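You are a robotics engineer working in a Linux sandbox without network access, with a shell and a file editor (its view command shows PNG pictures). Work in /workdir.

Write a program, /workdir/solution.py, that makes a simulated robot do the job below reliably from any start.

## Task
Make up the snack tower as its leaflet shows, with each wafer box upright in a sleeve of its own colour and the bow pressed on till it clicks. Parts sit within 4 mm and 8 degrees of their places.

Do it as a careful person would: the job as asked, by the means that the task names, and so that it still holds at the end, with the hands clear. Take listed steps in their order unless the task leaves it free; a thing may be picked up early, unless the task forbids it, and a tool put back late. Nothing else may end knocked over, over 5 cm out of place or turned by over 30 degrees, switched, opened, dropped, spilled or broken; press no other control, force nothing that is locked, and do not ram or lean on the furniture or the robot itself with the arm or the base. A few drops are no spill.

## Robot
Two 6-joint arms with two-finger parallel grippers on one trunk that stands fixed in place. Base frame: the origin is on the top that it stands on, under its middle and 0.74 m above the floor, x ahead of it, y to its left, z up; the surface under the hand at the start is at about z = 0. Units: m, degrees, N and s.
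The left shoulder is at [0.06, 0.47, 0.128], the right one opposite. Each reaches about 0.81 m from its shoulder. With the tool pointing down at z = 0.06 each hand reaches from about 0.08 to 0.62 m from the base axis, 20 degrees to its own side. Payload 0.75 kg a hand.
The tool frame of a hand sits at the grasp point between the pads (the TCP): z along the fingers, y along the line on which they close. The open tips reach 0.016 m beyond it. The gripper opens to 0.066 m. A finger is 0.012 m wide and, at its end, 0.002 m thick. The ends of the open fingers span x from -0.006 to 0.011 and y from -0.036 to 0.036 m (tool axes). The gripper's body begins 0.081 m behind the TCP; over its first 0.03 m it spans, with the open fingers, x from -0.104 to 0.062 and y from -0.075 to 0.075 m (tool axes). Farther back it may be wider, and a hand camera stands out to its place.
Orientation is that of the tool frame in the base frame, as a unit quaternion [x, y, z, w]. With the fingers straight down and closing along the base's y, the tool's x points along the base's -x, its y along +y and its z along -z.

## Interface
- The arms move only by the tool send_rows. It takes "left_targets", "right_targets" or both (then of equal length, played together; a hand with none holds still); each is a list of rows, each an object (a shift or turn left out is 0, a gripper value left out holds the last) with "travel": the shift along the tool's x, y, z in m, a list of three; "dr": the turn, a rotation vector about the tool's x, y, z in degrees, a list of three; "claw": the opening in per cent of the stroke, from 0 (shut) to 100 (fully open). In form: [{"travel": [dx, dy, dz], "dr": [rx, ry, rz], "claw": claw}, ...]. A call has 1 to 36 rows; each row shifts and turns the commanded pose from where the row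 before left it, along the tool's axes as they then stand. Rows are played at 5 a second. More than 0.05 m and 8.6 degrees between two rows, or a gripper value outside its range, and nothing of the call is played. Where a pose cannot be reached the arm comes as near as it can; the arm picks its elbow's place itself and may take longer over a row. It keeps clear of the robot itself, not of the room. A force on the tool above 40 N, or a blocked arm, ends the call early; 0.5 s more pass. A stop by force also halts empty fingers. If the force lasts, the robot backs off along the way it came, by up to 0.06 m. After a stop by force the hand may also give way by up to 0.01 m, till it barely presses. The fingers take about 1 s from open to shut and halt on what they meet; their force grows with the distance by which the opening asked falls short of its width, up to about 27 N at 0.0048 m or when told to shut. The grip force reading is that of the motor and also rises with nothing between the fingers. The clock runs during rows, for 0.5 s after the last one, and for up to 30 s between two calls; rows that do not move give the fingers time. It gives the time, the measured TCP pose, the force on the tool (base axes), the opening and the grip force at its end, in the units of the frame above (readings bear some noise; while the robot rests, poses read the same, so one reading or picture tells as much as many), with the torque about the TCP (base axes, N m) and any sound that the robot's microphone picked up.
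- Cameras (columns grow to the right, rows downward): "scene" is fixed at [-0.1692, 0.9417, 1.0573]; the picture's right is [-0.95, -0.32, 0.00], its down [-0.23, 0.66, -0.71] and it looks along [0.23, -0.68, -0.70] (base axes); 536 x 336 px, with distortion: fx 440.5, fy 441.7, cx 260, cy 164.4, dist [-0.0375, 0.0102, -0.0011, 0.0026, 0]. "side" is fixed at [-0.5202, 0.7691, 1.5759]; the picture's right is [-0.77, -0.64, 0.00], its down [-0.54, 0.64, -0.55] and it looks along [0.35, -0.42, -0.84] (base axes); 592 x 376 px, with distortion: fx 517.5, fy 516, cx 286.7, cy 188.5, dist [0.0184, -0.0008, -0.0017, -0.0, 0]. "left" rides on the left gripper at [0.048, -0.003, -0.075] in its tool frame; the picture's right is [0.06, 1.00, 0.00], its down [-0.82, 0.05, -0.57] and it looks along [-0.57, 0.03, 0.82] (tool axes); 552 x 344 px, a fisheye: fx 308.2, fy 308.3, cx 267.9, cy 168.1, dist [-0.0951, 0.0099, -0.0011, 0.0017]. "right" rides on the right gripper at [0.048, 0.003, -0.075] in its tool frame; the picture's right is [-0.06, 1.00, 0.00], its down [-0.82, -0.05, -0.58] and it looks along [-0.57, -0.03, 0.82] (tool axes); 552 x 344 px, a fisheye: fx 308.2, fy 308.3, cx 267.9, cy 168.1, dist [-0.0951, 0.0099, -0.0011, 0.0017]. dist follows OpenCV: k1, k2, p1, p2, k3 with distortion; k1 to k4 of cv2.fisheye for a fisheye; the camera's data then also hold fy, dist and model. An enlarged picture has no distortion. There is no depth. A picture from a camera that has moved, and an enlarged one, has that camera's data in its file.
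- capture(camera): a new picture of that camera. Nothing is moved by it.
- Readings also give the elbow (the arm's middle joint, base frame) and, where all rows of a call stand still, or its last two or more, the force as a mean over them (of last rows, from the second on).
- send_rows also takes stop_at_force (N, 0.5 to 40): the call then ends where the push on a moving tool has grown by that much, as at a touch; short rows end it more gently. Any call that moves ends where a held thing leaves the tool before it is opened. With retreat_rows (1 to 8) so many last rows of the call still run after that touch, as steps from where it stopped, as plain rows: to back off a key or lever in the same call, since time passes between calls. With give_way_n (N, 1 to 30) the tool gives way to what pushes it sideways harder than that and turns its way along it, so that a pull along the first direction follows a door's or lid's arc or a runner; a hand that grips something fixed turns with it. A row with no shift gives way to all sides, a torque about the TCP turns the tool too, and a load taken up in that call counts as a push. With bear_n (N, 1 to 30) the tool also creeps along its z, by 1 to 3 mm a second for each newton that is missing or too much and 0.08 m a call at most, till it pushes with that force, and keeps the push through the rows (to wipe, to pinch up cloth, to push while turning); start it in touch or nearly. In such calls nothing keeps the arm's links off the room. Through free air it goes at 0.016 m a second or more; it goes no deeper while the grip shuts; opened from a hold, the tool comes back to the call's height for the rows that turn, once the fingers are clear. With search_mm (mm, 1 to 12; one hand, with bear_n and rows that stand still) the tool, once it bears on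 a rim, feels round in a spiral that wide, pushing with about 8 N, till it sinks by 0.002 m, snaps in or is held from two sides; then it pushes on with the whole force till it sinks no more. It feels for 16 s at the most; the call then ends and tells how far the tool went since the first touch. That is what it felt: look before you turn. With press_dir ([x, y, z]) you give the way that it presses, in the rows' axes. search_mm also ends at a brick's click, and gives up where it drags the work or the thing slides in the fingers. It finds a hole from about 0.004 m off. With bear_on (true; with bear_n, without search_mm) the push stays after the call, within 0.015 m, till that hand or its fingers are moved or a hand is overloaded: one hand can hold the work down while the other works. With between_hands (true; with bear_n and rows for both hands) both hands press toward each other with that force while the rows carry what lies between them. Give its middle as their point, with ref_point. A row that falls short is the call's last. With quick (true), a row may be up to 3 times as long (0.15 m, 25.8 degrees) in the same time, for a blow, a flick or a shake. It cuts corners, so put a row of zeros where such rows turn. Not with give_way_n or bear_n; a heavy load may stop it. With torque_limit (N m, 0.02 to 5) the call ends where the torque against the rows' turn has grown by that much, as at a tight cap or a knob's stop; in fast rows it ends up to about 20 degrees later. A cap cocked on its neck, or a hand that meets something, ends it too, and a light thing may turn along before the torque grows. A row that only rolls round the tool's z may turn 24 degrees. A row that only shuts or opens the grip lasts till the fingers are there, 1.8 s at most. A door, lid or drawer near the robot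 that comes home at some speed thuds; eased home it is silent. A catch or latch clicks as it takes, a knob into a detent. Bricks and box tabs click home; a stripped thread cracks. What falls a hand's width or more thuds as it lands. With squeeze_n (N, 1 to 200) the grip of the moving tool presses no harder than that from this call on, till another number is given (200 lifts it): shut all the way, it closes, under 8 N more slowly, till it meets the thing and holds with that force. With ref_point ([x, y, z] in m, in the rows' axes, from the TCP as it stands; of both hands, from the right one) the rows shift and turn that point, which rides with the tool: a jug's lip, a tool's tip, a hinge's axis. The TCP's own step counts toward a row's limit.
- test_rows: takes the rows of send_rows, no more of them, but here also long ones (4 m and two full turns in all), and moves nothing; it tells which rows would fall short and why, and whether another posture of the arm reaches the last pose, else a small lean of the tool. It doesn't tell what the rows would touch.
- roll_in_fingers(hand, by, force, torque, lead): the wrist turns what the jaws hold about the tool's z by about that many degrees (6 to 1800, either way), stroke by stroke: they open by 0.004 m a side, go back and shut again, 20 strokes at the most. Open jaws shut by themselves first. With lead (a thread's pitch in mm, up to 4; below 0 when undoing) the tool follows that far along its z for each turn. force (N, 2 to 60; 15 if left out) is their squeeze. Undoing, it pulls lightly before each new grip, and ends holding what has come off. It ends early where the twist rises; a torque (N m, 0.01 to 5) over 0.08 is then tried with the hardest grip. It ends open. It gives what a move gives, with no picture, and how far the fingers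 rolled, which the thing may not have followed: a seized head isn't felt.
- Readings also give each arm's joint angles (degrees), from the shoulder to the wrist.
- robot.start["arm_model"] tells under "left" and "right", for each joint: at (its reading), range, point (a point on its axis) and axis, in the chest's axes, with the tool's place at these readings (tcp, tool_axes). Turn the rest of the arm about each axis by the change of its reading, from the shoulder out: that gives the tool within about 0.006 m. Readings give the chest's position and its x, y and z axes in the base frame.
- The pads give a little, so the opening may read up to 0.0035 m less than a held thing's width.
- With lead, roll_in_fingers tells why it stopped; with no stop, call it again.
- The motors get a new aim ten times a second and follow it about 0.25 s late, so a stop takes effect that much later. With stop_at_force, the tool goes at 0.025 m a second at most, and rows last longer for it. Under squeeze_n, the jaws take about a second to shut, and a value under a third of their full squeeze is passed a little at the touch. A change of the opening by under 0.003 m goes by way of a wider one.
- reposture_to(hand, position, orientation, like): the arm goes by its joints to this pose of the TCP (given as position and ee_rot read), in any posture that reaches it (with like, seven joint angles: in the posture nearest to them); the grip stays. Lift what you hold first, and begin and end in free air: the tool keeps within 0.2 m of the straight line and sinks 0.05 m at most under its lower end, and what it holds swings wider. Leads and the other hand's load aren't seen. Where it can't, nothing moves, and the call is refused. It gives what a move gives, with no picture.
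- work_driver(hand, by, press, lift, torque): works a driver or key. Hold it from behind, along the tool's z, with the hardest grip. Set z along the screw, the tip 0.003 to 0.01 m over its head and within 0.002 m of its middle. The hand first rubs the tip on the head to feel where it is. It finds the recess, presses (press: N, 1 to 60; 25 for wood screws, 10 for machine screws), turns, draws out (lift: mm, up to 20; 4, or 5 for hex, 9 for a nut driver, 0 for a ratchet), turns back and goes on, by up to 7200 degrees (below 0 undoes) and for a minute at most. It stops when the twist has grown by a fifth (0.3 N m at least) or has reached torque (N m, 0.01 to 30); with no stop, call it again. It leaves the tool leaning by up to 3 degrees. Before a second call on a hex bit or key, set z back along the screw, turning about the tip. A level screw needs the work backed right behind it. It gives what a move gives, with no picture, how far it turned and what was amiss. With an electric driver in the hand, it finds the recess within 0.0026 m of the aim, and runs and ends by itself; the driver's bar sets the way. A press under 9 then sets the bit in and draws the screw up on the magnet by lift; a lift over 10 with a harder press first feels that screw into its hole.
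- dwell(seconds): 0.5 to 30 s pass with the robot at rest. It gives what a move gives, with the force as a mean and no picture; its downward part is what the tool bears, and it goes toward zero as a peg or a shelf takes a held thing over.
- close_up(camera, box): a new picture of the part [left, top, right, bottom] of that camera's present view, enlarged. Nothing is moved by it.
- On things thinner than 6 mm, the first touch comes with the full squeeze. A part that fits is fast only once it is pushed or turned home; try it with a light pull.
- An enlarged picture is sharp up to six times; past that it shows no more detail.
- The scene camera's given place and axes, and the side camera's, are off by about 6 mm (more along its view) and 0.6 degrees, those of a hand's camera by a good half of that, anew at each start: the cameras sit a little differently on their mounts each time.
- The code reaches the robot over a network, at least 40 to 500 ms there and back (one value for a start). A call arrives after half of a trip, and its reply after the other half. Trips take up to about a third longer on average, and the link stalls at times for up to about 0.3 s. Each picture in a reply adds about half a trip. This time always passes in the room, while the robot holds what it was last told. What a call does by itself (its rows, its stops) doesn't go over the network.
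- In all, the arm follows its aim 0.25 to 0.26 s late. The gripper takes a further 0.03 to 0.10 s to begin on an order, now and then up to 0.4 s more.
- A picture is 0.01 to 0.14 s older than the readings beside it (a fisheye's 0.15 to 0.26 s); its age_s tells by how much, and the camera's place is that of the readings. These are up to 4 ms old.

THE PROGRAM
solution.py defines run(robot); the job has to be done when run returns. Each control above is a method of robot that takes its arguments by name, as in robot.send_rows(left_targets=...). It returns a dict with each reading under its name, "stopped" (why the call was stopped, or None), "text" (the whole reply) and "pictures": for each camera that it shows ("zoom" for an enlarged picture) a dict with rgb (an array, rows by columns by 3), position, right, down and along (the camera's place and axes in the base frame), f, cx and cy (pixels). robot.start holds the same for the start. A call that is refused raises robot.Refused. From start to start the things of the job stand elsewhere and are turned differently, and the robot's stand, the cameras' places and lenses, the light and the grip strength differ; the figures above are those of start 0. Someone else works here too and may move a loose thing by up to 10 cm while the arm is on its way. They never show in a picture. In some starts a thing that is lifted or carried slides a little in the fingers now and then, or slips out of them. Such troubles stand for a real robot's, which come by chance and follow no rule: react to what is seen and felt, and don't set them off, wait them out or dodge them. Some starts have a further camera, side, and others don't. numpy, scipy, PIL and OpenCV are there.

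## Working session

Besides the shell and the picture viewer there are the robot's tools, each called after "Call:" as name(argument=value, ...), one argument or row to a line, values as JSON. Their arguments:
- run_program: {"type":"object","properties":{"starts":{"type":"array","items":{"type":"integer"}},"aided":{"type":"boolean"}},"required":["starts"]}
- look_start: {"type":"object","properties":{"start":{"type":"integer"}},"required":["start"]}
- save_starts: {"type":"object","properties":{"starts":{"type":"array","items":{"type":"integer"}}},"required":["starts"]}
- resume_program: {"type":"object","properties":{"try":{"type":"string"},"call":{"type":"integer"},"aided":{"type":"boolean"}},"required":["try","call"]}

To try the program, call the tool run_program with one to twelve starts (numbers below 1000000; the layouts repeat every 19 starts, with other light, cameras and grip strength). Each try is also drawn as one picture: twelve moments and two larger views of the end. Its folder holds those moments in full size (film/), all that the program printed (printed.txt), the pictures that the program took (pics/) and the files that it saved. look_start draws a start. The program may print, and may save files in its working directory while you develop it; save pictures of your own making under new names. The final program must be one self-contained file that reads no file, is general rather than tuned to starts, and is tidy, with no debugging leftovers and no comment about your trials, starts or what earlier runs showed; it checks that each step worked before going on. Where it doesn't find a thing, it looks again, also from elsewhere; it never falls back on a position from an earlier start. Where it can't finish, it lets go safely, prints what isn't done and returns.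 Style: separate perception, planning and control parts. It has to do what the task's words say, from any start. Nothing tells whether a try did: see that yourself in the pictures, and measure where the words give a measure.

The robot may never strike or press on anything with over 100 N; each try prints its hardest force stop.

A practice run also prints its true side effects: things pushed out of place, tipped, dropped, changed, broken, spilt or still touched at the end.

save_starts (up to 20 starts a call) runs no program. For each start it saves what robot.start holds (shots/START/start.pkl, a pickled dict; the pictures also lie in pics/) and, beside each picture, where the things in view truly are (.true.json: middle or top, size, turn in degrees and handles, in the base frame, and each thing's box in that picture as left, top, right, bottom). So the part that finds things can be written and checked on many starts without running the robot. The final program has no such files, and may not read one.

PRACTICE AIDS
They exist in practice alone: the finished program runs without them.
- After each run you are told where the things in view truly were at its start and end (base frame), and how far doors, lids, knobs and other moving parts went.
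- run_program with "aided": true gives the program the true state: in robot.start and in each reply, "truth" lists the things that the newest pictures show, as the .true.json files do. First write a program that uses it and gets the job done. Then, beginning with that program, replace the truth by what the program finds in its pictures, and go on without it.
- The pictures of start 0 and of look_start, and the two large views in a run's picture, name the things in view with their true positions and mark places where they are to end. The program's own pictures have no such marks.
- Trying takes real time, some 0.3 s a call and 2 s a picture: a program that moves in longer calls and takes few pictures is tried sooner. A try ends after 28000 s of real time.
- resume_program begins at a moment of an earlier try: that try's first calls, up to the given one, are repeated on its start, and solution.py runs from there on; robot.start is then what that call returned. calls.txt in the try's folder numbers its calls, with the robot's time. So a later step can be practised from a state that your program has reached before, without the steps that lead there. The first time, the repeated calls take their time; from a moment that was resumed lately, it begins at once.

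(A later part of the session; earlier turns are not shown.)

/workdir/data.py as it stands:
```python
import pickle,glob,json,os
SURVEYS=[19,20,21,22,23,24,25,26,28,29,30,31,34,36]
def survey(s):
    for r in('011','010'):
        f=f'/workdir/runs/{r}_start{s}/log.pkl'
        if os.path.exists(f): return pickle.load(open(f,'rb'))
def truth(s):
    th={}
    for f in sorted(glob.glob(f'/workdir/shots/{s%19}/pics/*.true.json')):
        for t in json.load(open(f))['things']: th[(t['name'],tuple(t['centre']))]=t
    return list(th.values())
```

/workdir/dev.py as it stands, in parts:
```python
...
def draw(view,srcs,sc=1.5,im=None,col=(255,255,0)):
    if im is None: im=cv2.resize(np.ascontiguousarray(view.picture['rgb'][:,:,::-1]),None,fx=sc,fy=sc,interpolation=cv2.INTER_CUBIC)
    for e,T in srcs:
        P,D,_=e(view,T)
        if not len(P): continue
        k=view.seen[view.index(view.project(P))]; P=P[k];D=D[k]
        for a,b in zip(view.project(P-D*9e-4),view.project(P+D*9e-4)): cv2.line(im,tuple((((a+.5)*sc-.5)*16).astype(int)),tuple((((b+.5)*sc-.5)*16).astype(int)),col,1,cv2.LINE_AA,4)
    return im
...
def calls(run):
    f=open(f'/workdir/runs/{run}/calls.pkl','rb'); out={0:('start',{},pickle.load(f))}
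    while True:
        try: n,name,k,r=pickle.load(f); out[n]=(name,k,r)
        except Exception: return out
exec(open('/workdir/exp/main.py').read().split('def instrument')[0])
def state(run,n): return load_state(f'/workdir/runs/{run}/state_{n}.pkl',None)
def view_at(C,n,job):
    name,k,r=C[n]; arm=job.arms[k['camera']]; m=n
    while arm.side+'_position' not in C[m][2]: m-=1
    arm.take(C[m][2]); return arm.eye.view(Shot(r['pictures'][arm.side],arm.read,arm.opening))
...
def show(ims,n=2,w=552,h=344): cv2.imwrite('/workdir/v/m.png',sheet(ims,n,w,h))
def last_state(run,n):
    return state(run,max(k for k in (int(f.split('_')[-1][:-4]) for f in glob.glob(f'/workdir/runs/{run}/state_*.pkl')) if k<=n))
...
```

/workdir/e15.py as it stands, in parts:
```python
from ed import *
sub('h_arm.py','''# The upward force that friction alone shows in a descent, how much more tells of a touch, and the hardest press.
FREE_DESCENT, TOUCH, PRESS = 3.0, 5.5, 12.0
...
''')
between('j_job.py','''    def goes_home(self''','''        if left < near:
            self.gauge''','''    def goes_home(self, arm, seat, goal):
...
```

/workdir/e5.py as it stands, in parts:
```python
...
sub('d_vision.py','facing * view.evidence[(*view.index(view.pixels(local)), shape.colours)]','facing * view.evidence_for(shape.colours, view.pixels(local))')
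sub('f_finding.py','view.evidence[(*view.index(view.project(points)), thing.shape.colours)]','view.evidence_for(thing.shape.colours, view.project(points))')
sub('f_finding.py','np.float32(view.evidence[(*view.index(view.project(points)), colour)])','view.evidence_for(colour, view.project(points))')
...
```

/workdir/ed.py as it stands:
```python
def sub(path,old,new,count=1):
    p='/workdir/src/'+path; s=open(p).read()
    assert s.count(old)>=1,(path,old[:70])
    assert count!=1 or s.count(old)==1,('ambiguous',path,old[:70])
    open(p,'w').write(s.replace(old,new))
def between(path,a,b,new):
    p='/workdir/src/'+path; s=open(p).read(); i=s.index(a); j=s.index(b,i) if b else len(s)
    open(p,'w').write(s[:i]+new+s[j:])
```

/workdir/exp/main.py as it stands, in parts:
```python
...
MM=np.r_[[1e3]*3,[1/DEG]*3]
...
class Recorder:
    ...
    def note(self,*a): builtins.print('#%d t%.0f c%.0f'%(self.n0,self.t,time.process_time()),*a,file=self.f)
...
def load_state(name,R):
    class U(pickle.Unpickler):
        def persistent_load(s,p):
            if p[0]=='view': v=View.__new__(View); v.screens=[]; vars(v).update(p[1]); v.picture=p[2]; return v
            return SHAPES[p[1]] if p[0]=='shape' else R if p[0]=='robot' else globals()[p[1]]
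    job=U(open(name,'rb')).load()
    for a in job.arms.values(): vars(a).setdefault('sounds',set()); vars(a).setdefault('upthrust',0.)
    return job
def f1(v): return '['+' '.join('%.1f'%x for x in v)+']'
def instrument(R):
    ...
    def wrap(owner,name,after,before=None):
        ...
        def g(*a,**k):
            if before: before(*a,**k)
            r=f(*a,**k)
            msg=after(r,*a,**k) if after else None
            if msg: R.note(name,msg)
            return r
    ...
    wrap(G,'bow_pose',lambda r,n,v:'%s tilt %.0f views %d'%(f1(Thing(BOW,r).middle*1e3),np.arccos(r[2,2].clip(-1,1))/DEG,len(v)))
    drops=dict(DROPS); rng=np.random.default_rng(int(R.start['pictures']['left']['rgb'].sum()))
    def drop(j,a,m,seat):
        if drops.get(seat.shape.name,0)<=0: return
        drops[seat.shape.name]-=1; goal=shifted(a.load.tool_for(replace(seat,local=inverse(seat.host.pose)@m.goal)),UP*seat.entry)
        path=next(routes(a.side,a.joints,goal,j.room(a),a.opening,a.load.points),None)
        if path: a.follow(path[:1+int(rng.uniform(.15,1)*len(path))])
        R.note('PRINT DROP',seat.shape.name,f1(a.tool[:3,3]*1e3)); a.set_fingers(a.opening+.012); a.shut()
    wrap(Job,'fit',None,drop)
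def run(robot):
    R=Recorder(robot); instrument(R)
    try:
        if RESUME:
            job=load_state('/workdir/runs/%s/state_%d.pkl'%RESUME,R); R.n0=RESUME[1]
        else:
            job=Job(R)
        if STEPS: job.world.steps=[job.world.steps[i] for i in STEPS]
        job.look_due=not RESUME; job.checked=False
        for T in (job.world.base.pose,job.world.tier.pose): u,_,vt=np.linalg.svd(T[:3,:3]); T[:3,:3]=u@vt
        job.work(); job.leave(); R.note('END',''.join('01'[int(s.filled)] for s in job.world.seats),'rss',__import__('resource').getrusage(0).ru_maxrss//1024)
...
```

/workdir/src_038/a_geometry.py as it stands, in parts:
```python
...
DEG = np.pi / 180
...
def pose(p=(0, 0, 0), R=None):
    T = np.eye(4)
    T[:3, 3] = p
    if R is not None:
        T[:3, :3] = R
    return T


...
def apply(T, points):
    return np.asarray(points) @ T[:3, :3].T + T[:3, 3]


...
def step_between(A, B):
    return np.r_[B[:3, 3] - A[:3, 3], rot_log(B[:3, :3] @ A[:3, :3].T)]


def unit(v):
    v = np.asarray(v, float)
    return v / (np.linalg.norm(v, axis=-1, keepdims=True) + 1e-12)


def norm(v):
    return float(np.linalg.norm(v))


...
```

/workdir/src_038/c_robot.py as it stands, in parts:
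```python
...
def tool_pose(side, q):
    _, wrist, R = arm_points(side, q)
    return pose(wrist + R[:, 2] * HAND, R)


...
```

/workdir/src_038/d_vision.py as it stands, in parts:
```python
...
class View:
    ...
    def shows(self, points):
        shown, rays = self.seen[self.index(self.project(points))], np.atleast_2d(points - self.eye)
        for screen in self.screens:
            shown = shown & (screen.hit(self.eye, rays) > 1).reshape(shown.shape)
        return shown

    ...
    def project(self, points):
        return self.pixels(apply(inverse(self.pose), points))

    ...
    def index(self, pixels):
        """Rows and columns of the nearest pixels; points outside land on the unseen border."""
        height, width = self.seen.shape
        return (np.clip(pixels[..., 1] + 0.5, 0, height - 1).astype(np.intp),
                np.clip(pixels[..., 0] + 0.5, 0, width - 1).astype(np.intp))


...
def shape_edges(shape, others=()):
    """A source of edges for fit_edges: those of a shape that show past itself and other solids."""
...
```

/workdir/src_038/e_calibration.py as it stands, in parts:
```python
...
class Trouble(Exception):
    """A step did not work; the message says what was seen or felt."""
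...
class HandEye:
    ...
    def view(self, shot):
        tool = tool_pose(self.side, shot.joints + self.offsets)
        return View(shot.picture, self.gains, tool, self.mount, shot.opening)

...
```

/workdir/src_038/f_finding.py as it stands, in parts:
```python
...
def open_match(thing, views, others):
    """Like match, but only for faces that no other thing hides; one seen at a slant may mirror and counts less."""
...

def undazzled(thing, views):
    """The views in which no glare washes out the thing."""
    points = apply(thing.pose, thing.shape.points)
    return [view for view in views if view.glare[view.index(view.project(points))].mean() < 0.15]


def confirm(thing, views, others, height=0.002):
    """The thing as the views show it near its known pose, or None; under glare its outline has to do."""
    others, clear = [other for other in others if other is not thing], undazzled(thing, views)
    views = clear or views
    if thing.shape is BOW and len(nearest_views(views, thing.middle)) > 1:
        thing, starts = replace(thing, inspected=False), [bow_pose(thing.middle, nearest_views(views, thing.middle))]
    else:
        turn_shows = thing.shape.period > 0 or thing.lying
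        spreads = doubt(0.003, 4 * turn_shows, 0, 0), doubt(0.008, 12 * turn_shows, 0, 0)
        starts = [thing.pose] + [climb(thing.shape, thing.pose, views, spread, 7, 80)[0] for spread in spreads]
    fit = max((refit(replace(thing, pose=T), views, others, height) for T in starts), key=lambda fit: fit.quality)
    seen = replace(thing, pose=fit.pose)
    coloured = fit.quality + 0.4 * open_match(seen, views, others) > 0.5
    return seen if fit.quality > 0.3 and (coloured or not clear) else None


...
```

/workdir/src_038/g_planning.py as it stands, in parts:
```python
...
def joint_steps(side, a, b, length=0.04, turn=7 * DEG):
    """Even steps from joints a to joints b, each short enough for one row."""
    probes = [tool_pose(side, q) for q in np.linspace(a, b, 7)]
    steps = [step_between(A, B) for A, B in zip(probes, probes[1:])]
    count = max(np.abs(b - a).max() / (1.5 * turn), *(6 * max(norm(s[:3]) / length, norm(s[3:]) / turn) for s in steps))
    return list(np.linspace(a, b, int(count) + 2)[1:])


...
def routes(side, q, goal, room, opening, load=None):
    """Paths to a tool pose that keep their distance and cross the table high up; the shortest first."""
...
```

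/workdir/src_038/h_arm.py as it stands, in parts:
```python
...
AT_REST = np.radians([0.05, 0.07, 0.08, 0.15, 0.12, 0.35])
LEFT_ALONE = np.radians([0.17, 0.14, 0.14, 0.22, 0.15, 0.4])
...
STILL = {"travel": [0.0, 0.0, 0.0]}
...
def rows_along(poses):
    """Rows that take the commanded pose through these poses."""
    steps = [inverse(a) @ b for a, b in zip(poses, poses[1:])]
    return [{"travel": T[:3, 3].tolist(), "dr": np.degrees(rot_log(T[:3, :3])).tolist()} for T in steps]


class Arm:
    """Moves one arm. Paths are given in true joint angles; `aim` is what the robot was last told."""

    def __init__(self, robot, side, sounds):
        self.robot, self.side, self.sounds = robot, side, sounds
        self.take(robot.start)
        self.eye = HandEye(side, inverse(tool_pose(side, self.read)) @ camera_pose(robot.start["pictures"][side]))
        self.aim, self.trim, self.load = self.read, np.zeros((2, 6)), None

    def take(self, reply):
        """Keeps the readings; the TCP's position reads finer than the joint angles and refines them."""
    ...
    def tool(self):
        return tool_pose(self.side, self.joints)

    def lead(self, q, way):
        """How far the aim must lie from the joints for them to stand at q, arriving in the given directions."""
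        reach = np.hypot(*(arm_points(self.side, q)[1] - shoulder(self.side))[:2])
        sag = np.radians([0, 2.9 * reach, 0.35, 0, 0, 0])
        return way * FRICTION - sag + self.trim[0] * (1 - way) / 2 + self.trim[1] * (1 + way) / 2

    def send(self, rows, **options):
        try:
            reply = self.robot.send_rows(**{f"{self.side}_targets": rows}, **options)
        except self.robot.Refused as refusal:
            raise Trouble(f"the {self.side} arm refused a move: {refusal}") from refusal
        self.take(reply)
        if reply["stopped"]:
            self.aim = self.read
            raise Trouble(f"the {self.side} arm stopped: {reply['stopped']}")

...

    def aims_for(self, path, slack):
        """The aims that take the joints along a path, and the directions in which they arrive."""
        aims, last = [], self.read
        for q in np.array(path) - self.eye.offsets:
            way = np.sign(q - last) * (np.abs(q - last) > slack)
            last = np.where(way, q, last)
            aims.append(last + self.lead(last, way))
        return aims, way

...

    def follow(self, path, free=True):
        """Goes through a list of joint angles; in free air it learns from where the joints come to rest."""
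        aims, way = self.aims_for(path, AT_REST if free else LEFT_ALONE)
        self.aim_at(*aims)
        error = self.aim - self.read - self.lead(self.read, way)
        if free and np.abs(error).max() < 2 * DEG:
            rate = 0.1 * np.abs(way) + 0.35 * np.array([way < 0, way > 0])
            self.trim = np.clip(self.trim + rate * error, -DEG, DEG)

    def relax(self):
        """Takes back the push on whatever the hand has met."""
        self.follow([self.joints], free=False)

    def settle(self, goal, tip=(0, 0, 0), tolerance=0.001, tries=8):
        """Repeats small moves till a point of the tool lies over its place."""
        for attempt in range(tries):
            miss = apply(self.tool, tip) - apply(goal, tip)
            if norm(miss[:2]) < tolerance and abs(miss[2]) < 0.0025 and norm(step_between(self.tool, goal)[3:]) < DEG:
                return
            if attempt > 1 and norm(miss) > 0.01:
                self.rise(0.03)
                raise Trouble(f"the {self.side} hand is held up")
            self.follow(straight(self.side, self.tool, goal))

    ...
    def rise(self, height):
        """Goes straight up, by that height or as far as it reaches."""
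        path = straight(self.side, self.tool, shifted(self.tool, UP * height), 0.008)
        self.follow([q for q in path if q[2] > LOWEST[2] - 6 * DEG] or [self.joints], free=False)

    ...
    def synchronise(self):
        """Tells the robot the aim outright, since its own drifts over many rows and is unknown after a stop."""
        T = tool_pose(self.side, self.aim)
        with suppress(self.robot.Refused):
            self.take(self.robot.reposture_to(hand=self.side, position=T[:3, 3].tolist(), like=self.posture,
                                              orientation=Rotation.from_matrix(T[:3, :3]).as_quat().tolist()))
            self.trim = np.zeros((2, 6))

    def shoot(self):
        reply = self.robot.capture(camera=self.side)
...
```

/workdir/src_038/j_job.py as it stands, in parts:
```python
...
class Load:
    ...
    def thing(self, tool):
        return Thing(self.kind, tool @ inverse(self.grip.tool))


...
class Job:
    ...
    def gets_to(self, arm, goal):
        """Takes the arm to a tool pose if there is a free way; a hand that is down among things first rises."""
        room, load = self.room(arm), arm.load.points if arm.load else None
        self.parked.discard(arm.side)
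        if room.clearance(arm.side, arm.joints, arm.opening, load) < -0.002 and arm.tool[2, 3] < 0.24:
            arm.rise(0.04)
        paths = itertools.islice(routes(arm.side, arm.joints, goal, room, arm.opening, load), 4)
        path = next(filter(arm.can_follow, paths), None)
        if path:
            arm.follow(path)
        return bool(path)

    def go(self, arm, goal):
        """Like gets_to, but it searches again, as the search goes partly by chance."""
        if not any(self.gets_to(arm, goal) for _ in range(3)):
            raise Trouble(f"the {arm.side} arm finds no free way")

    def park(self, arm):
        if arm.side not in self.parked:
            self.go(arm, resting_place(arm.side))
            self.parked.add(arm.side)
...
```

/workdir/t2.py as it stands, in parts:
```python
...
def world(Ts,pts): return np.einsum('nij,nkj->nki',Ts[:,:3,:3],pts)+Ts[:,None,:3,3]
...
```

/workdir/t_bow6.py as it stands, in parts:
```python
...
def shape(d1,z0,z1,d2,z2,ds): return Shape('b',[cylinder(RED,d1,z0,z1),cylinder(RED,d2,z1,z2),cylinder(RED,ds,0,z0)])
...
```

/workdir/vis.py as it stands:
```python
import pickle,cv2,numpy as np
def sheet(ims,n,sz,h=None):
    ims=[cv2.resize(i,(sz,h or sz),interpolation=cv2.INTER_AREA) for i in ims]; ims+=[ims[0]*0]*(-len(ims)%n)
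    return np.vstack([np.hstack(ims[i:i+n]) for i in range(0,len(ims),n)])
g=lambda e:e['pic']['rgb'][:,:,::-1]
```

```bash
cd /workdir; export OMP_NUM_THREADS=1 OPENBLAS_NUM_THREADS=1
f=$(grep -l "^#303 .*STOP short" runs/03*/log.txt); echo $f; sed -n '298,310p' $(dirname $f)/calls.txt | tr '\n' ';'; echo; grep -c "STOP short" runs/0[34]*/log.txt | grep -v ":0"
python3 - <<'E'
import glob,numpy as np
D=[]
for f in glob.glob('/workdir/runs/0[34]*/calls.txt'):
    L=[l.split() for l in open(f) if l[0].isdigit()]
    D+=[(float(b[1])-float(a[1]),f,b[0]) for a,b in zip(L,L[1:]) if b[3]=='reposture_to']
print(len(D),np.percentile([d[0] for d in D],[50,90,99,100]),sorted(D)[-3:])
E
grep -E "confirm|next_move|take_stock" runs/042_start500036/log.txt | awk '{n=substr($1,2)+0} n>370 && n<720' | cut -c1-170
cat > t_x.py <<'E'
exec(open('/workdir/dev.py').read())
run='042_start500036'; C=calls(run); ims=[]
for n in (465,542,613,607):
    job=last_state(run,n-1); v=view_at(C,n,job); t=min(job.world.loose,key=lambda t:norm(t.middle-[.141,.369,.048]))
    ims.append(draw(v,[(shape_edges(t.shape),t.pose)],1))
show(ims)
E
python3 t_x.py
```

```text
runs/035_start153/log.txt
298 438.0 s send_rows;299 438.1 s capture;300 440.2 s send_rows;301 441.2 s send_rows;302 442.2 s send_rows;303 443.1 s send_rows;304 443.9 s send_rows;305 444.8 s send_rows;306 445.6 s send_rows;307 446.7 s send_rows;308 447.9 s send_rows;309 450.1 s send_rows;310 451.9 s test_rows;
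runs/035_start153/log.txt:4
runs/036_start146/log.txt:4
runs/036_start184/log.txt:2
1631 [ 0.9  1.1  3.1 19.3] [(15.5, '/workdir/runs/030_start124/calls.txt', '523'), (15.600000000000023, '/workdir/runs/030_start124/calls.txt', '443'), (19.299999999999955, '/workdir/runs/030_start124/calls.txt', '599')]
#372 t471 c33 confirm gr[375.5 362.5 10.6]L True q0.89 n62 [-2.8 3.3 -1.1 1.2 -0.5 -0.0]
#375 t474 c33 confirm gr[372.7 365.8 9.5]L True q0.72 n127 [-0.5 0.2 0.7 -0.1 0.4 -0.2]
#375 t474 c34 next_move ==== left or[139.1 369.2 47.5] w44 lean10 cost4.0 -> [229.4 374.1 47.4] ground
#375 t474 c34 next_move ==== left or[139.1 369.2 47.5] w44 lean10 cost4.0 -> [229.4 374.1 47.4] ground
#380 t482 c34 confirm or[139.1 369.2 47.5] True q0.81 n62 [2.0 1.0 -2.3 0.1 -0.2 0.8]
#381 t482 c35 next_move ==== left gr[372.2 366.0 9.7]L w44 lean-55 cost4.3 -> [439.4 372.7 47.4] ground
#386 t492 c36 confirm gr[372.2 366.0 9.7]L True q0.65 n54 [2.3 -1.9 0.8 0.0 -4.4 -0.1]
#408 t521 c36 next_move ==== left gr[439.4 372.7 47.4] w16 lean11 cost1.1 -> [325.1 -27.8 62.6] seat
#413 t529 c36 confirm gr[439.4 372.7 47.4] True q0.92 n66 [-0.7 -0.1 3.0 0.1 -0.1 0.7]
#455 t574 c38 next_move ==== left or[141.1 370.2 47.5] w44 lean-10 cost4.6 -> [229.4 374.1 47.4] ground
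#460 t580 c38 confirm or[141.1 370.2 47.5] True q0.62 n46 [-0.3 -1.4 -2.6 0.2 0.0 -0.4]
#461 t580 c39 next_move ==== left or[140.8 368.8 47.5] w44 lean-25 cost5.5 -> [229.4 374.1 47.4] ground
#465 t584 c39 confirm or[140.8 368.8 47.5] False q0.40 n27 [-0.1 0.8 -2.2 -0.1 -0.0 -1.0]
#525 t658 c45 confirm or[140.8 368.8 47.5] True q0.58 n171 [-1.5 -0.1 0.4 -0.2 0.1 -0.3]
#525 t658 c47 take_stock base [271.3 5.0 8.0] -121.0; or[139.3 368.7 47.5] tu[164.8 -373.0 38.0] tu[234.2 -425.8 38.0] tu[28.3 -305.2 38.0] tu[112.2 -258.6 47.0] up[333.9
#525 t658 c47 next_move ==== left or[139.3 368.7 47.5] w44 lean-14 cost4.7 -> [270.1 -59.3 63.5] seat
#530 t669 c47 confirm or[139.3 368.7 47.5] True q0.58 n36 [1.8 -0.0 -2.5 -0.0 0.1 0.1]
#531 t669 c48 next_move ==== left or[141.0 368.7 47.5] w16 lean10 cost4.1 -> [229.1 374.9 47.5] ground
#536 t676 c48 confirm or[141.0 368.7 47.5] True q0.50 n30 [-1.1 -0.5 -1.9 0.0 -0.0 0.7]
#537 t676 c48 next_move ==== left or[139.9 368.2 47.5] w44 lean-25 cost5.9 -> [229.1 374.9 47.5] ground
#542 t684 c49 confirm or[139.9 368.2 47.5] False q0.38 n27 [0.8 0.8 -1.7 -0.1 0.0 -1.3]
#602 t768 c56 confirm or[139.9 368.2 47.5] True q0.52 n163 [-1.3 1.5 -0.1 0.3 0.4 0.2]
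#602 t768 c58 take_stock base [269.9 3.2 8.4] -121.1; or[138.6 369.7 47.5] tu[163.1 -371.0 38.0] tu[231.9 -424.1 38.0] tu[26.0 -306.5 38.0] tu[110.7 -260.5 47.0] up[333.0
#602 t768 c58 next_move ==== left or[138.6 369.7 47.5] w44 lean-7 cost4.9 -> [268.6 -61.2 63.8] seat
#607 t779 c58 confirm or[138.6 369.7 47.5] True q0.66 n62 [2.5 -1.2 -2.3 0.0 -0.1 -0.4]
#608 t779 c59 next_move ==== left or[141.0 368.6 47.5] w44 lean-25 cost6.6 -> [229.3 376.8 47.4] ground
#613 t784 c59 confirm or[141.0 368.6 47.5] False q0.43 n28 [-0.0 0.6 -1.9 -0.0 -0.0 -1.6]
#673 t873 c67 confirm tu[163.1 -371.0 38.0] True q0.64 n134 [0.4 -2.2 1.6 -0.2 -0.2 0.1]
#673 t873 c69 confirm bo[511.5 221.7 23.0] True q0.53 n142 [1.7 -0.3 1.1 0.3 -0.1 -0.0]
#673 t873 c69 take_stock base [270.8 4.7 10.6] -120.9; or[140.8 369.7 47.5] tu[163.5 -373.2 38.0] tu[233.9 -425.2 38.0] tu[27.6 -305.1 38.0] tu[112.0 -259.3 47.0] up[333.
#673 t873 c69 next_move ==== left or[140.8 369.7 47.5] w16 lean-10 cost3.8 -> [229.9 376.2 47.5] ground
#678 t884 c70 confirm or[140.8 369.7 47.5] True q0.76 n19 [-1.2 -0.6 -1.7 -0.0 -0.0 4.3]
#698 t907 c70 next_move ==== left or[229.9 376.2 47.5] w16 lean11 cost1.5 -> [269.6 -59.5 66.4] seat
#703 t911 c70 confirm or[229.9 376.2 47.5] True q0.59 n66 [-2.2 -0.0 -0.1 0.1 0.2 0.3]
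```

View /workdir/v/m.png

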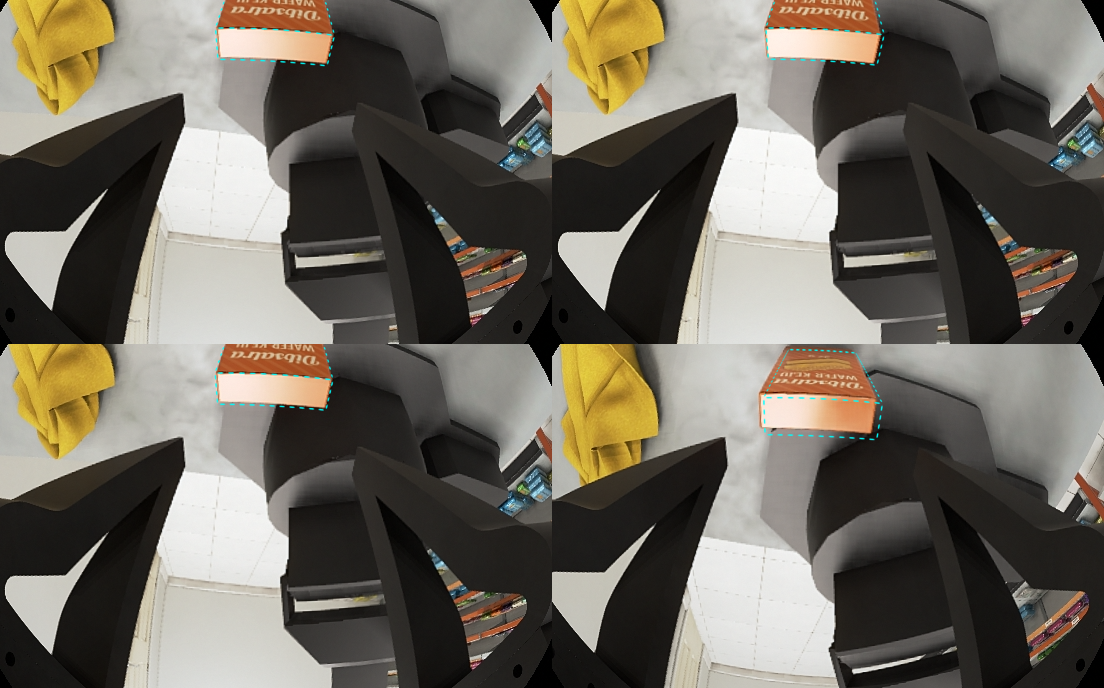

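```bash
cd /workdir; export OMP_NUM_THREADS=1 OPENBLAS_NUM_THREADS=1
python3 - <<'E'
import glob,numpy as np,re
D=[]
for f in glob.glob('/workdir/runs/03[5-9]*/calls.txt')+glob.glob('/workdir/runs/042*/calls.txt'):
    L=[l.split() for l in open(f) if l[0].isdigit()]
    D+=[(round(float(b[1])-float(a[1]),1),f.split('/')[-2],b[0],a[3]) for a,b in zip(L,L[1:]) if b[3]=='reposture_to']
print(sorted(D)[-8:]); print(sorted(d for d in D if d[3]=='send_rows')[-8:])
for r in '036_start146 036_start165 036_start184 042_start500017 042_start500036 042_start500055'.split():
    cur=None; out=[]
    for l in open(f'/workdir/runs/{r}/log.txt'):
        if 'next_move' in l:
            m=re.search(r'or\[1[34]\d.\d 3[67].*?\] (w\d+) lean(\S+) cost(\S+)',l); cur=m and [m.group(1)+'/'+m.group(2),'ok']; 
            if cur: out.append(cur)
        elif cur and 'can_follow' in l: cur[1]=re.search(r'short by 0.0(\d+)',l).group(1)
        elif cur and 'STOP short' in l: cur[1]+='S'
        elif cur and 'Trying' in l: cur[1]+='T'
    print(r,' '.join('%s:%s'%tuple(c) for c in out))
E
grep -B3 -A12 "STOP short" runs/036_start184/log.txt | cut -c1-200 | head -30
```

```text
[(1.7, '039_start500013', '821', 'send_rows'), (1.7, '039_start500019', '774', 'send_rows'), (1.7, '039_start500020', '785', 'send_rows'), (1.8, '035_start162', '952', 'send_rows'), (1.8, '038_start174', '831', 'send_rows'), (1.8, '039_start500018', '706', 'send_rows'), (3.3, '035_start168', '87', 'send_rows'), (11.3, '037_start31', '285', 'send_rows')]
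[(1.7, '039_start500013', '821', 'send_rows'), (1.7, '039_start500019', '774', 'send_rows'), (1.7, '039_start500020', '785', 'send_rows'), (1.8, '035_start162', '952', 'send_rows'), (1.8, '038_start174', '831', 'send_rows'), (1.8, '039_start500018', '706', 'send_rows'), (3.3, '035_start168', '87', 'send_rows'), (11.3, '037_start31', '285', 'send_rows')]
036_start146 w44/-7:17 w44/10:09 w44/-14:16 w44/-10:09 w44/8:17 w44/16:15 w44/0:18 w16/10:04 w44/-25:06 w16/-10:1 w44/45:09 w16/25:ok
036_start165 w44/10:08 w44/-10:09 w44/-14:14 w44/-7:16 w16/10:03 w44/-25:06 w44/8:16 w44/16:15 w44/0:17 w16/-10:04 w44/45:06 w16/25:1 w16/-10:ok
036_start184 w44/10:09 w44/-14:15 w44/-10:09 w44/-7:16 w44/8:16 w44/16:15 w44/0:17 w16/10:04 w44/-25:07 w16/-10:04 w44/45:07 w44/45:1 w16/25:okSST w16/-10:ok
042_start500017 w44/-7:16 w44/10:08 w44/-10:09 w44/-14:15 w44/8:16 w44/16:14 w44/0:18 w16/10:06 w44/-25:07 w16/-10:09 w44/25:06 w44/45:05 w44/45:08 w44/45:12 w16/25:ok
042_start500036 w44/10:ok w44/10:08 w44/-10:08 w44/-25:okT w44/-14:15 w16/10:03 w44/-25:okT w44/-7:16 w44/-25:okT w16/-10:ok
042_start500055 w44/10:09 w44/-10:09 w44/-14:14 w44/-7:16 w44/8:17 w44/16:15 w44/0:17 w16/10:04 w44/-25:07 w16/-10:05 w44/45:07 w44/45:1 w16/25:12 w16/-10:ok
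#431 t634 c31 bar PRINT barred w44
#431 t634 c31 next_move ==== left or[140.9 372.0 47.5] w16 lean25 cost5.2 -> [228.8 374.2 47.5] ground
#436 t644 c31 confirm or[140.9 372.0 47.5] True q0.55 n30 [3.1 -3.5 -3.6 0.0 -0.0 0.1]
#440 t648 c31 STOP short ft hand out of reach, approached as far as the arm can: row 1 (row 1: the arm would meet the robot's body; short by 0.006 m and 0.0 degrees)
#441 t649 c31 STOP short eft hand out of reach, approached as far as the arm can: row 1 (row 1: the arm would meet the robot's body; short by 0.01 m and 0.0 degrees)
#441 t649 c31 lower left 12.5 n3 F[0.1 1.3 3.6] op24.8 end [-1.9 0.8]
#442 t651 c31 bar PRINT barred w16
#442 t651 c31 PRINT Trying again: the fingers were held up above the orange box. 
#442 t651 c32 next_move ==== left or[144.0 368.5 47.5] w16 lean-10 cost3.9 -> [228.8 374.2 47.5] ground
#446 t656 c32 confirm or[144.0 368.5 47.5] True q0.63 n24 [1.8 2.1 -4.1 0.0 0.0 0.5]
#451 t662 c32 lower left -0.5 n3 F[-0.8 -0.8 2.7] op24.8 end [-0.6 1.7]
#453 t664 c32 set_fingers 0.0 -> 15.4 F10.0
#455 t666 c32 find_held q0.78 n22 [3.7 -0.0 0.8 -0.1 1.1 0.2] from [0.3 0.0 1.8 0.0 0.6 0.0]
#458 t671 c32 find_held q0.81 n21 [4.7 -0.0 -0.4 -0.2 -0.4 0.2] from [3.7 -0.0 0.8 -0.1 1.1 0.2]
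#463 t678 c32 lower left -1.2 n4 F[0.6 -0.3 10.7] op15.4 end [2.1 -1.8]
#466 t683 c32 next_move ==== left or[228.8 374.2 47.5] w16 lean11 cost1.6 -> [268.5 -60.9 66.8] seat
#471 t688 c33 confirm or[228.8 374.2 47.5] True q0.81 n62 [-0.6 -0.6 -2.3 -0.2 0.2 -0.2]
```

```bash
cd /workdir; export OMP_NUM_THREADS=1 OPENBLAS_NUM_THREADS=1
python3 - <<'E'
from ed import *
sub('h_arm.py','''    """Moves one arm. Paths are given in true joint angles; `aim` is what the robot was last told."""
''','''    """Moves one arm. Paths are given in true joint angles.

    `aim` is what the robot was last told; it is `adrift` once the robot has not got all the way there.
    """
''')
sub('h_arm.py','''        self.aim, self.trim, self.load = self.read, np.zeros((2, 6)), None
''','''        self.aim, self.adrift, self.trim, self.load = self.read, False, np.zeros((2, 6)), None
''')
between('h_arm.py','''    def send(self, rows, **options):''','''    def aims_for(''','''    def guess_aim(self):
        """Takes the aim to lie where the joints have come to rest."""
        self.aim, self.adrift = self.read + self.lead(self.read, np.zeros(6)), True

    def send(self, rows, **options):
        """Plays some rows, and tells whether all of them were in reach."""
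        try:
            reply = self.robot.send_rows(**{f"{self.side}_targets": rows}, **options)
        except self.robot.Refused as refusal:
            self.guess_aim()
            raise Trouble(f"the {self.side} arm refused a move: {refusal}") from refusal
        self.take(reply)
        if reply["stopped"]:
            self.guess_aim()
            raise Trouble(f"the {self.side} arm stopped: {reply['stopped']}")
        return "out of reach" not in reply["text"]

    def aim_at(self, *stops):
        """Takes the aim through some joint angles, and tells whether it got to the last."""
        aims = [self.aim]
        for stop in stops:
            aims += joint_steps(self.side, aims[-1], stop, 0.048, 8.3 * DEG)
        rows = rows_along([tool_pose(self.side, aim) for aim in aims]) + [STILL] * (2 if len(aims) > 4 else 1)
        arrived, self.aim = all(self.send(rows[first:first + 36]) for first in range(0, len(rows), 36)), aims[-1]
        if not arrived:
            self.guess_aim()
        return arrived

''')
between('h_arm.py','''    def follow(self, path, free=True):''','''    def relax(''','''    def follow(self, path, free=True):
        """Goes along a path, and tells whether it got to the end; in free air it learns from where it comes to rest."""
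        aims, way = self.aims_for(path, AT_REST if free else LEFT_ALONE)
        arrived = self.aim_at(*aims)
        error = self.aim - self.read - self.lead(self.read, way)
        if free and arrived and np.abs(error).max() < 2 * DEG:
            rate = 0.1 * np.abs(way) + 0.35 * np.array([way < 0, way > 0])
            self.trim = np.clip(self.trim + rate * error, -DEG, DEG)
        return arrived

''')
sub('h_arm.py','''            self.trim = np.zeros((2, 6))

    def shoot''','''            self.adrift, self.trim = False, np.zeros((2, 6))

    def shoot''')
sub('j_job.py','''            arm.rise(0.04)
        paths = itertools.islice(routes(arm.side, arm.joints, goal, room, arm.opening, load), 4)
        path = next(filter(arm.can_follow, paths), None)
        if path:
            arm.follow(path)
        return bool(path)

    def go(self, arm, goal):
        """Like gets_to, but it searches again, as the search goes partly by chance."""
        if not any(self.gets_to(arm, goal) for _ in range(3)):
            raise Trouble(f"the {arm.side} arm finds no free way")
''','''            arm.rise(0.04)
        if arm.adrift:
            arm.synchronise()
        paths = itertools.islice(routes(arm.side, arm.joints, goal, room, arm.opening, load), 4)
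        path = next(filter(arm.can_follow, paths), None)
        return bool(path) and arm.follow(path)

    def go(self, arm, goal):
        """Like gets_to, but it tries again with a fresh aim, as the search goes partly by chance."""
        for _ in range(3):
            if self.gets_to(arm, goal):
                return
            arm.guess_aim()
        raise Trouble(f"the {arm.side} arm finds no free way")
''')
E
cat > t_x.py <<'E'
exec(open('/workdir/dev.py').read())
run='042_start500036'; C=calls(run); ims=[]
for n in (465,542,613,607,536):
    job=last_state(run,n-1); v=view_at(C,n,job); t=min(job.world.loose,key=lambda t:norm(t.middle-[.141,.369,.048]))
    P=apply(t.pose,t.shape.points); N=t.shape.normals@t.pose[:3,:3].T; g=v.glare[v.index(v.project(P))]; s=v.shows(P); w=s*np.maximum((unit(v.eye-P)*N).sum(1),0)
    print(n,g.mean(),g[s].mean(),w@g/w.sum(),open_match(t,[v],job.world.things))
E
python3 t_x.py; cat t_glare.py | head -30
```

```text
465 0.07142857142857142 0.1702127659574468 0.2567364483974476 0.009777392429821289
542 0.08035714285714286 0.19148936170212766 0.2570408814622632 0.008037437761913816
613 0.08035714285714286 0.1836734693877551 0.2569665395173541 0.008071381775453669
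607 0.08035714285714286 0.08035714285714286 0.09201789910876122 0.36880524308554447
536 0.0 0.0 0.0 0.8736676157144341
exec(open('/workdir/dev.py').read())
import os,re
for run in sys.argv[1:]:
    C=calls(run); log=open(f'runs/{run}/log.txt').read()
    ns=[int(x) for x in re.findall(r'^#(\d+) \S+ \S+ take_stock',log,re.M)]
    n=ns[0]; job=state(run,min(int(f.split('_')[-1][:-4]) for f in glob.glob(f'runs/{run}/state_*.pkl'))); w=job.world
    V=views_in(C,1,n,job); out=[]
    for t in w.loose+[Thing(s.shape,s.pose) for s in w.open_seats]:
        v=nearest_views(V,t.middle); c=undazzled(t,v)
        if len(c)<len(v): out.append('%s%s %d/%d %s'%(t.shape.name[:2],'' if t in w.loose else '(seat)',len(c),len(v),confirm(t,v,w.things,.005) is not None))
    print(run,'glare %.3f'%np.mean([v.glare.mean() for v in V]),out,flush=True)
```

```bash
cd /workdir; export OMP_NUM_THREADS=1 OPENBLAS_NUM_THREADS=1
python3 - <<'E'
from ed import *
between('f_finding.py','''def undazzled(''','''def confirm(''','''def undazzled(thing, views):
    """The views in which no glare washes out what shows of the thing."""
    points = apply(thing.pose, thing.shape.points)
    return [view for view in views for shown in [points[view.shows(points)]]
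            if view.glare[view.index(view.project(shown))].sum() <= 0.15 * len(shown)]


''')
sub('h_arm.py','''                self.rise(0.03)
                raise Trouble(''','''                self.rise(0.03)
                self.guess_aim()
                raise Trouble(''')
p='/workdir/exp/main.py'; s=open(p).read()
s=s.replace("""    wrap(Job,'fit',None,drop)
""","""    wrap(Job,'fit',None,drop)
    count=[0]
    def fault(j,a,m,seat):
        count[0]+=1
        if count[0] in drops.get('drift',()):
            R.note('PRINT DRIFT'); a.take(R.send_rows(**{a.side+'_targets':[{'travel':(.018*a.tool[2,:3]).tolist()},STILL]}))
        elif count[0] in drops.get('guess',()): R.note('PRINT GUESS'); a.guess_aim()
    wrap(Job,'fit',None,fault)
    st=[None]
    wrap(Arm,'synchronise',lambda r,a:st[0][0] and 'PRINT adrift %s load %s moved %s'%(a.adrift,bool(a.load),f1(step_between(st[0][1],a.tool)*MM)),lambda a:st.__setitem__(0,(a.adrift,a.tool)))
""").replace("vars(a).setdefault('upthrust',0.)","vars(a).setdefault('upthrust',0.); vars(a).setdefault('adrift',False)")
open(p,'w').write(s)
E
./build.sh "[1,2,3]" None "[('drift',(3,5)),('guess',(1,2,4))]"
```

```text
2647 solution.py
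```

Call:
run_program(
  starts=[500017,173,175,179],
  aided=true,
)

```text
start 500017: the program ran to its end; ended at 727 s after 509 calls; force stops 0; side effects: none; picture: runs/043_start500017/film.png
truly, at the start (base frame, m): tower base middle [0.272, 0.006, 0.073], turned -121.0 degrees; wafer box middle [0.141, 0.369, 0.048], turned 9.0 degrees; wafer box middle [0.027, 0.179, 0.048], turned 25.0 degrees; wafer box middle [0.217, 0.175, 0.057], turned -14.0 degrees; wafer box middle [-0.055, 0.126, 0.048], turned -97.0 degrees; wafer box middle [0.206, 0.335, 0.048], turned 103.0 degrees; wafer box middle [0.373, 0.368, 0.01], turned 163.0 degrees; upper tier middle [0.337, -0.224, 0.046], turned 93.0 degrees; sweet tube middle [0.239, -0.425, 0.038], turned -63.0 degrees; sweet tube middle [0.17, -0.373, 0.038], turned -64.0 degrees; sweet tube middle [0.116, -0.259, 0.047], turned -70.0 degrees; sweet tube middle [0.032, -0.306, 0.038], turned 13.0 degrees; ribbon bow middle [0.512, 0.224, 0.024], turned 90.0 degrees; red dishcloth middle [0.348, -0.514, 0.019]; yellow duster middle [0.315, 0.435, 0.013]; tower leaflet middle [0.529, -0.035, 0.133], turned -90.0 degrees
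truly, at the end (base frame, m): tower base middle [0.272, 0.007, 0.073], turned -121.0 degrees; wafer box middle [0.141, 0.369, 0.048], turned 9.0 degrees; wafer box middle [0.027, 0.179, 0.048], turned 25.0 degrees; wafer box middle [0.217, 0.175, 0.057], turned -14.0 degrees; wafer box middle [-0.055, 0.126, 0.048], turned -97.0 degrees; wafer box middle [0.206, 0.335, 0.048], turned 103.0 degrees; wafer box middle [0.373, 0.368, 0.01], turned 163.0 degrees; upper tier middle [0.272, 0.007, 0.156], turned -117.0 degrees; sweet tube middle [0.228, -0.008, 0.162], turned 171.0 degrees; sweet tube middle [0.317, 0.021, 0.162], turned 52.0 degrees; sweet tube middle [0.286, -0.038, 0.162], turned -171.0 degrees; sweet tube middle [0.258, 0.051, 0.162], turned -100.0 degrees; ribbon bow middle [0.272, 0.007, 0.205], turned 128.0 degrees; yellow duster middle [0.315, 0.435, 0.013]; red dishcloth middle [0.348, -0.514, 0.019]

start 173: the program ran to its end; ended at 1517 s after 1093 calls; force stops 0; side effects: none; picture: runs/043_start173/film.png
truly, at the start (base frame, m): tower base middle [0.353, -0.012, 0.073], turned -85.0 degrees; wafer box middle [0.339, 0.401, 0.009], turned -177.0 degrees; wafer box middle [0.402, 0.274, 0.057], turned -47.0 degrees; wafer box middle [0.491, 0.233, 0.057], turned -128.0 degrees; wafer box middle [0.397, 0.13, 0.057], turned -102.0 degrees; wafer box middle [0.328, 0.194, 0.057], turned -94.0 degrees; wafer box middle [0.137, 0.278, 0.048], turned -104.0 degrees; upper tier middle [0.414, -0.21, 0.046], turned -90.0 degrees; sweet tube middle [0.154, -0.251, 0.038], turned 114.0 degrees; sweet tube middle [0.201, -0.327, 0.038], turned 89.0 degrees; sweet tube middle [0.37, -0.328, 0.038], turned -144.0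 degrees; sweet tube middle [0.226, -0.217, 0.047], turned -34.0 degrees; ribbon bow middle [0.591, 0.326, 0.024], turned 50.0 degrees; tower kit board middle [0.359, 0.015, 0.011], turned -90.0 degrees; yellow duster middle [0.415, 0.485, 0.013]; tower leaflet middle [0.631, 0.001, 0.133], turned -92.0 degrees
truly, at the end (base frame, m): tower base middle [0.353, -0.013, 0.073], turned -86.0 degrees; wafer box middle [0.339, 0.401, 0.009], turned -177.0 degrees; wafer box middle [0.402, 0.274, 0.057], turned -47.0 degrees; wafer box middle [0.491, 0.233, 0.057], turned -128.0 degrees; wafer box middle [0.397, 0.13, 0.057], turned -103.0 degrees; wafer box middle [0.328, 0.194, 0.057], turned -95.0 degrees; wafer box middle [0.137, 0.278, 0.048], turned -104.0 degrees; upper tier middle [0.353, -0.013, 0.156], turned -178.0 degrees; sweet tube middle [0.319, 0.02, 0.162], turned 151.0 degrees; sweet tube middle [0.385, 0.021, 0.162], turned -17.0 degrees; sweet tube middle [0.388, -0.045, 0.162], turned -63.0 degrees; sweet tube middle [0.322, -0.047, 0.162], turned -51.0 degrees; ribbon bow middle [0.353, -0.013, 0.205], turned 67.0 degrees; yellow duster middle [0.415, 0.485, 0.013]; red dishcloth middle [0.448, -0.464, 0.019]; orange t-shirt middle [0.12, -0.746, 0.026]

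start 175: the program ran to its end; ended at 923 s after 569 calls; force stops 0; side effects: none; picture: runs/043_start175/film.png
truly, at the start (base frame, m): tower base middle [0.188, -0.007, 0.073], turned -103.0 degrees; wafer box middle [0.257, 0.269, 0.057], turned -155.0 degrees; wafer box middle [0.351, -0.008, 0.057], turned 99.0 degrees; wafer box middle [0.162, 0.157, 0.057], turned 80.0 degrees; wafer box middle [0.338, 0.22, 0.057], turned 58.0 degrees; wafer box middle [0.396, -0.117, 0.057], turned -154.0 degrees; wafer box middle [0.446, 0.175, 0.057], turned 79.0 degrees; upper tier middle [0.364, -0.26, 0.046], turned -90.0 degrees; sweet tube middle [0.078, -0.18, 0.038], turned 117.0 degrees; sweet tube middle [0.076, -0.269, 0.038], turned -66.0 degrees; sweet tube middle [0.415, -0.066, 0.047], turned -68.0 degrees; sweet tube middle [0.118, -0.359, 0.038], turned -166.0 degrees; ribbon bow middle [0.267, 0.155, 0.033], turned 12.0 degrees; tower kit board middle [0.309, -0.035, 0.011], turned -90.0 degrees; tower leaflet middle [0.579, -0.026, 0.133], turned -91.0 degrees; yellow duster middle [0.364, 0.435, 0.014]
truly, at the end (base frame, m): tower base middle [0.188, -0.007, 0.073], turned -103.0 degrees; wafer box middle [0.257, 0.269, 0.057], turned -155.0 degrees; wafer box middle [0.351, -0.008, 0.057], turned 99.0 degrees; wafer box middle [0.162, 0.157, 0.057], turned 80.0 degrees; wafer box middle [0.338, 0.22, 0.057], turned 58.0 degrees; wafer box middle [0.396, -0.117, 0.057], turned -154.0 degrees; wafer box middle [0.446, 0.175, 0.057], turned 79.0 degrees; upper tier middle [0.188, -0.006, 0.156], turned -103.0 degrees; sweet tube middle [0.162, 0.034, 0.162], turned -18.0 degrees; sweet tube middle [0.212, -0.046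, 0.162], turned -21.0 degrees; sweet tube middle [0.148, -0.031, 0.162], turned -87.0 degrees; sweet tube middle [0.228, 0.019, 0.162], turned -28.0 degrees; ribbon bow middle [0.188, -0.006, 0.205], turned 121.0 degrees; yellow duster middle [0.364, 0.435, 0.014]; red dishcloth middle [0.398, -0.514, 0.019]

start 179: the program ran to its end; ended at 768 s after 539 calls; force stops 0; side effects: none; picture: runs/043_start179/film.png
truly, at the start (base frame, m): tower base middle [0.324, 0.015, 0.073], turned -90.0 degrees; wafer box middle [0.189, 0.419, 0.008], turned 24.0 degrees; wafer box middle [0.332, 0.315, 0.057], turned 61.0 degrees; wafer box middle [0.123, 0.163, 0.048], turned 108.0 degrees; wafer box middle [0.226, 0.269, 0.057], turned -70.0 degrees; wafer box middle [0.146, 0.268, 0.048], turned -94.0 degrees; wafer box middle [0.492, 0.211, 0.057], turned 72.0 degrees; upper tier middle [0.388, -0.298, 0.046], turned -89.0 degrees; sweet tube middle [0.461, -0.057, 0.047], turned -126.0 degrees; sweet tube middle [0.161, -0.014, 0.038], turned -178.0 degrees; sweet tube middle [0.229, -0.193, 0.047], turned -15.0 degrees; sweet tube middle [0.149, -0.197, 0.038], turned -99.0 degrees; ribbon bow middle [0.405, -0.133, 0.033], turned -81.0 degrees; tower kit board middle [0.359, 0.015, 0.011], turned -90.0 degrees; tower leaflet middle [0.624, 0.064, 0.133], turned -89.0 degrees; yellow duster middle [0.414, 0.486, 0.014]
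truly, at the end (base frame, m): tower base middle [0.324, 0.015, 0.073], turned -90.0 degrees; wafer box middle [0.189, 0.419, 0.008], turned 24.0 degrees; wafer box middle [0.332, 0.315, 0.057], turned 61.0 degrees; wafer box middle [0.123, 0.163, 0.048], turned 108.0 degrees; wafer box middle [0.226, 0.269, 0.057], turned -70.0 degrees; wafer box middle [0.146, 0.268, 0.048], turned -94.0 degrees; wafer box middle [0.492, 0.211, 0.057], turned 72.0 degrees; upper tier middle [0.324, 0.015, 0.156], turned 1.0 degrees; sweet tube middle [0.357, 0.048, 0.162], turned -147.0 degrees; sweet tube middle [0.29, 0.048, 0.162], turned -124.0 degrees; sweet tube middle [0.291, -0.018, 0.162], turned 145.0 degrees; sweet tube middle [0.357, -0.018, 0.162], turned -68.0 degrees; ribbon bow middle [0.324, 0.015, 0.205], turned -66.0 degrees; yellow duster middle [0.414, 0.486, 0.014]; red dishcloth middle [0.448, -0.464, 0.019]; orange t-shirt middle [0.12, -0.746, 0.026]
```

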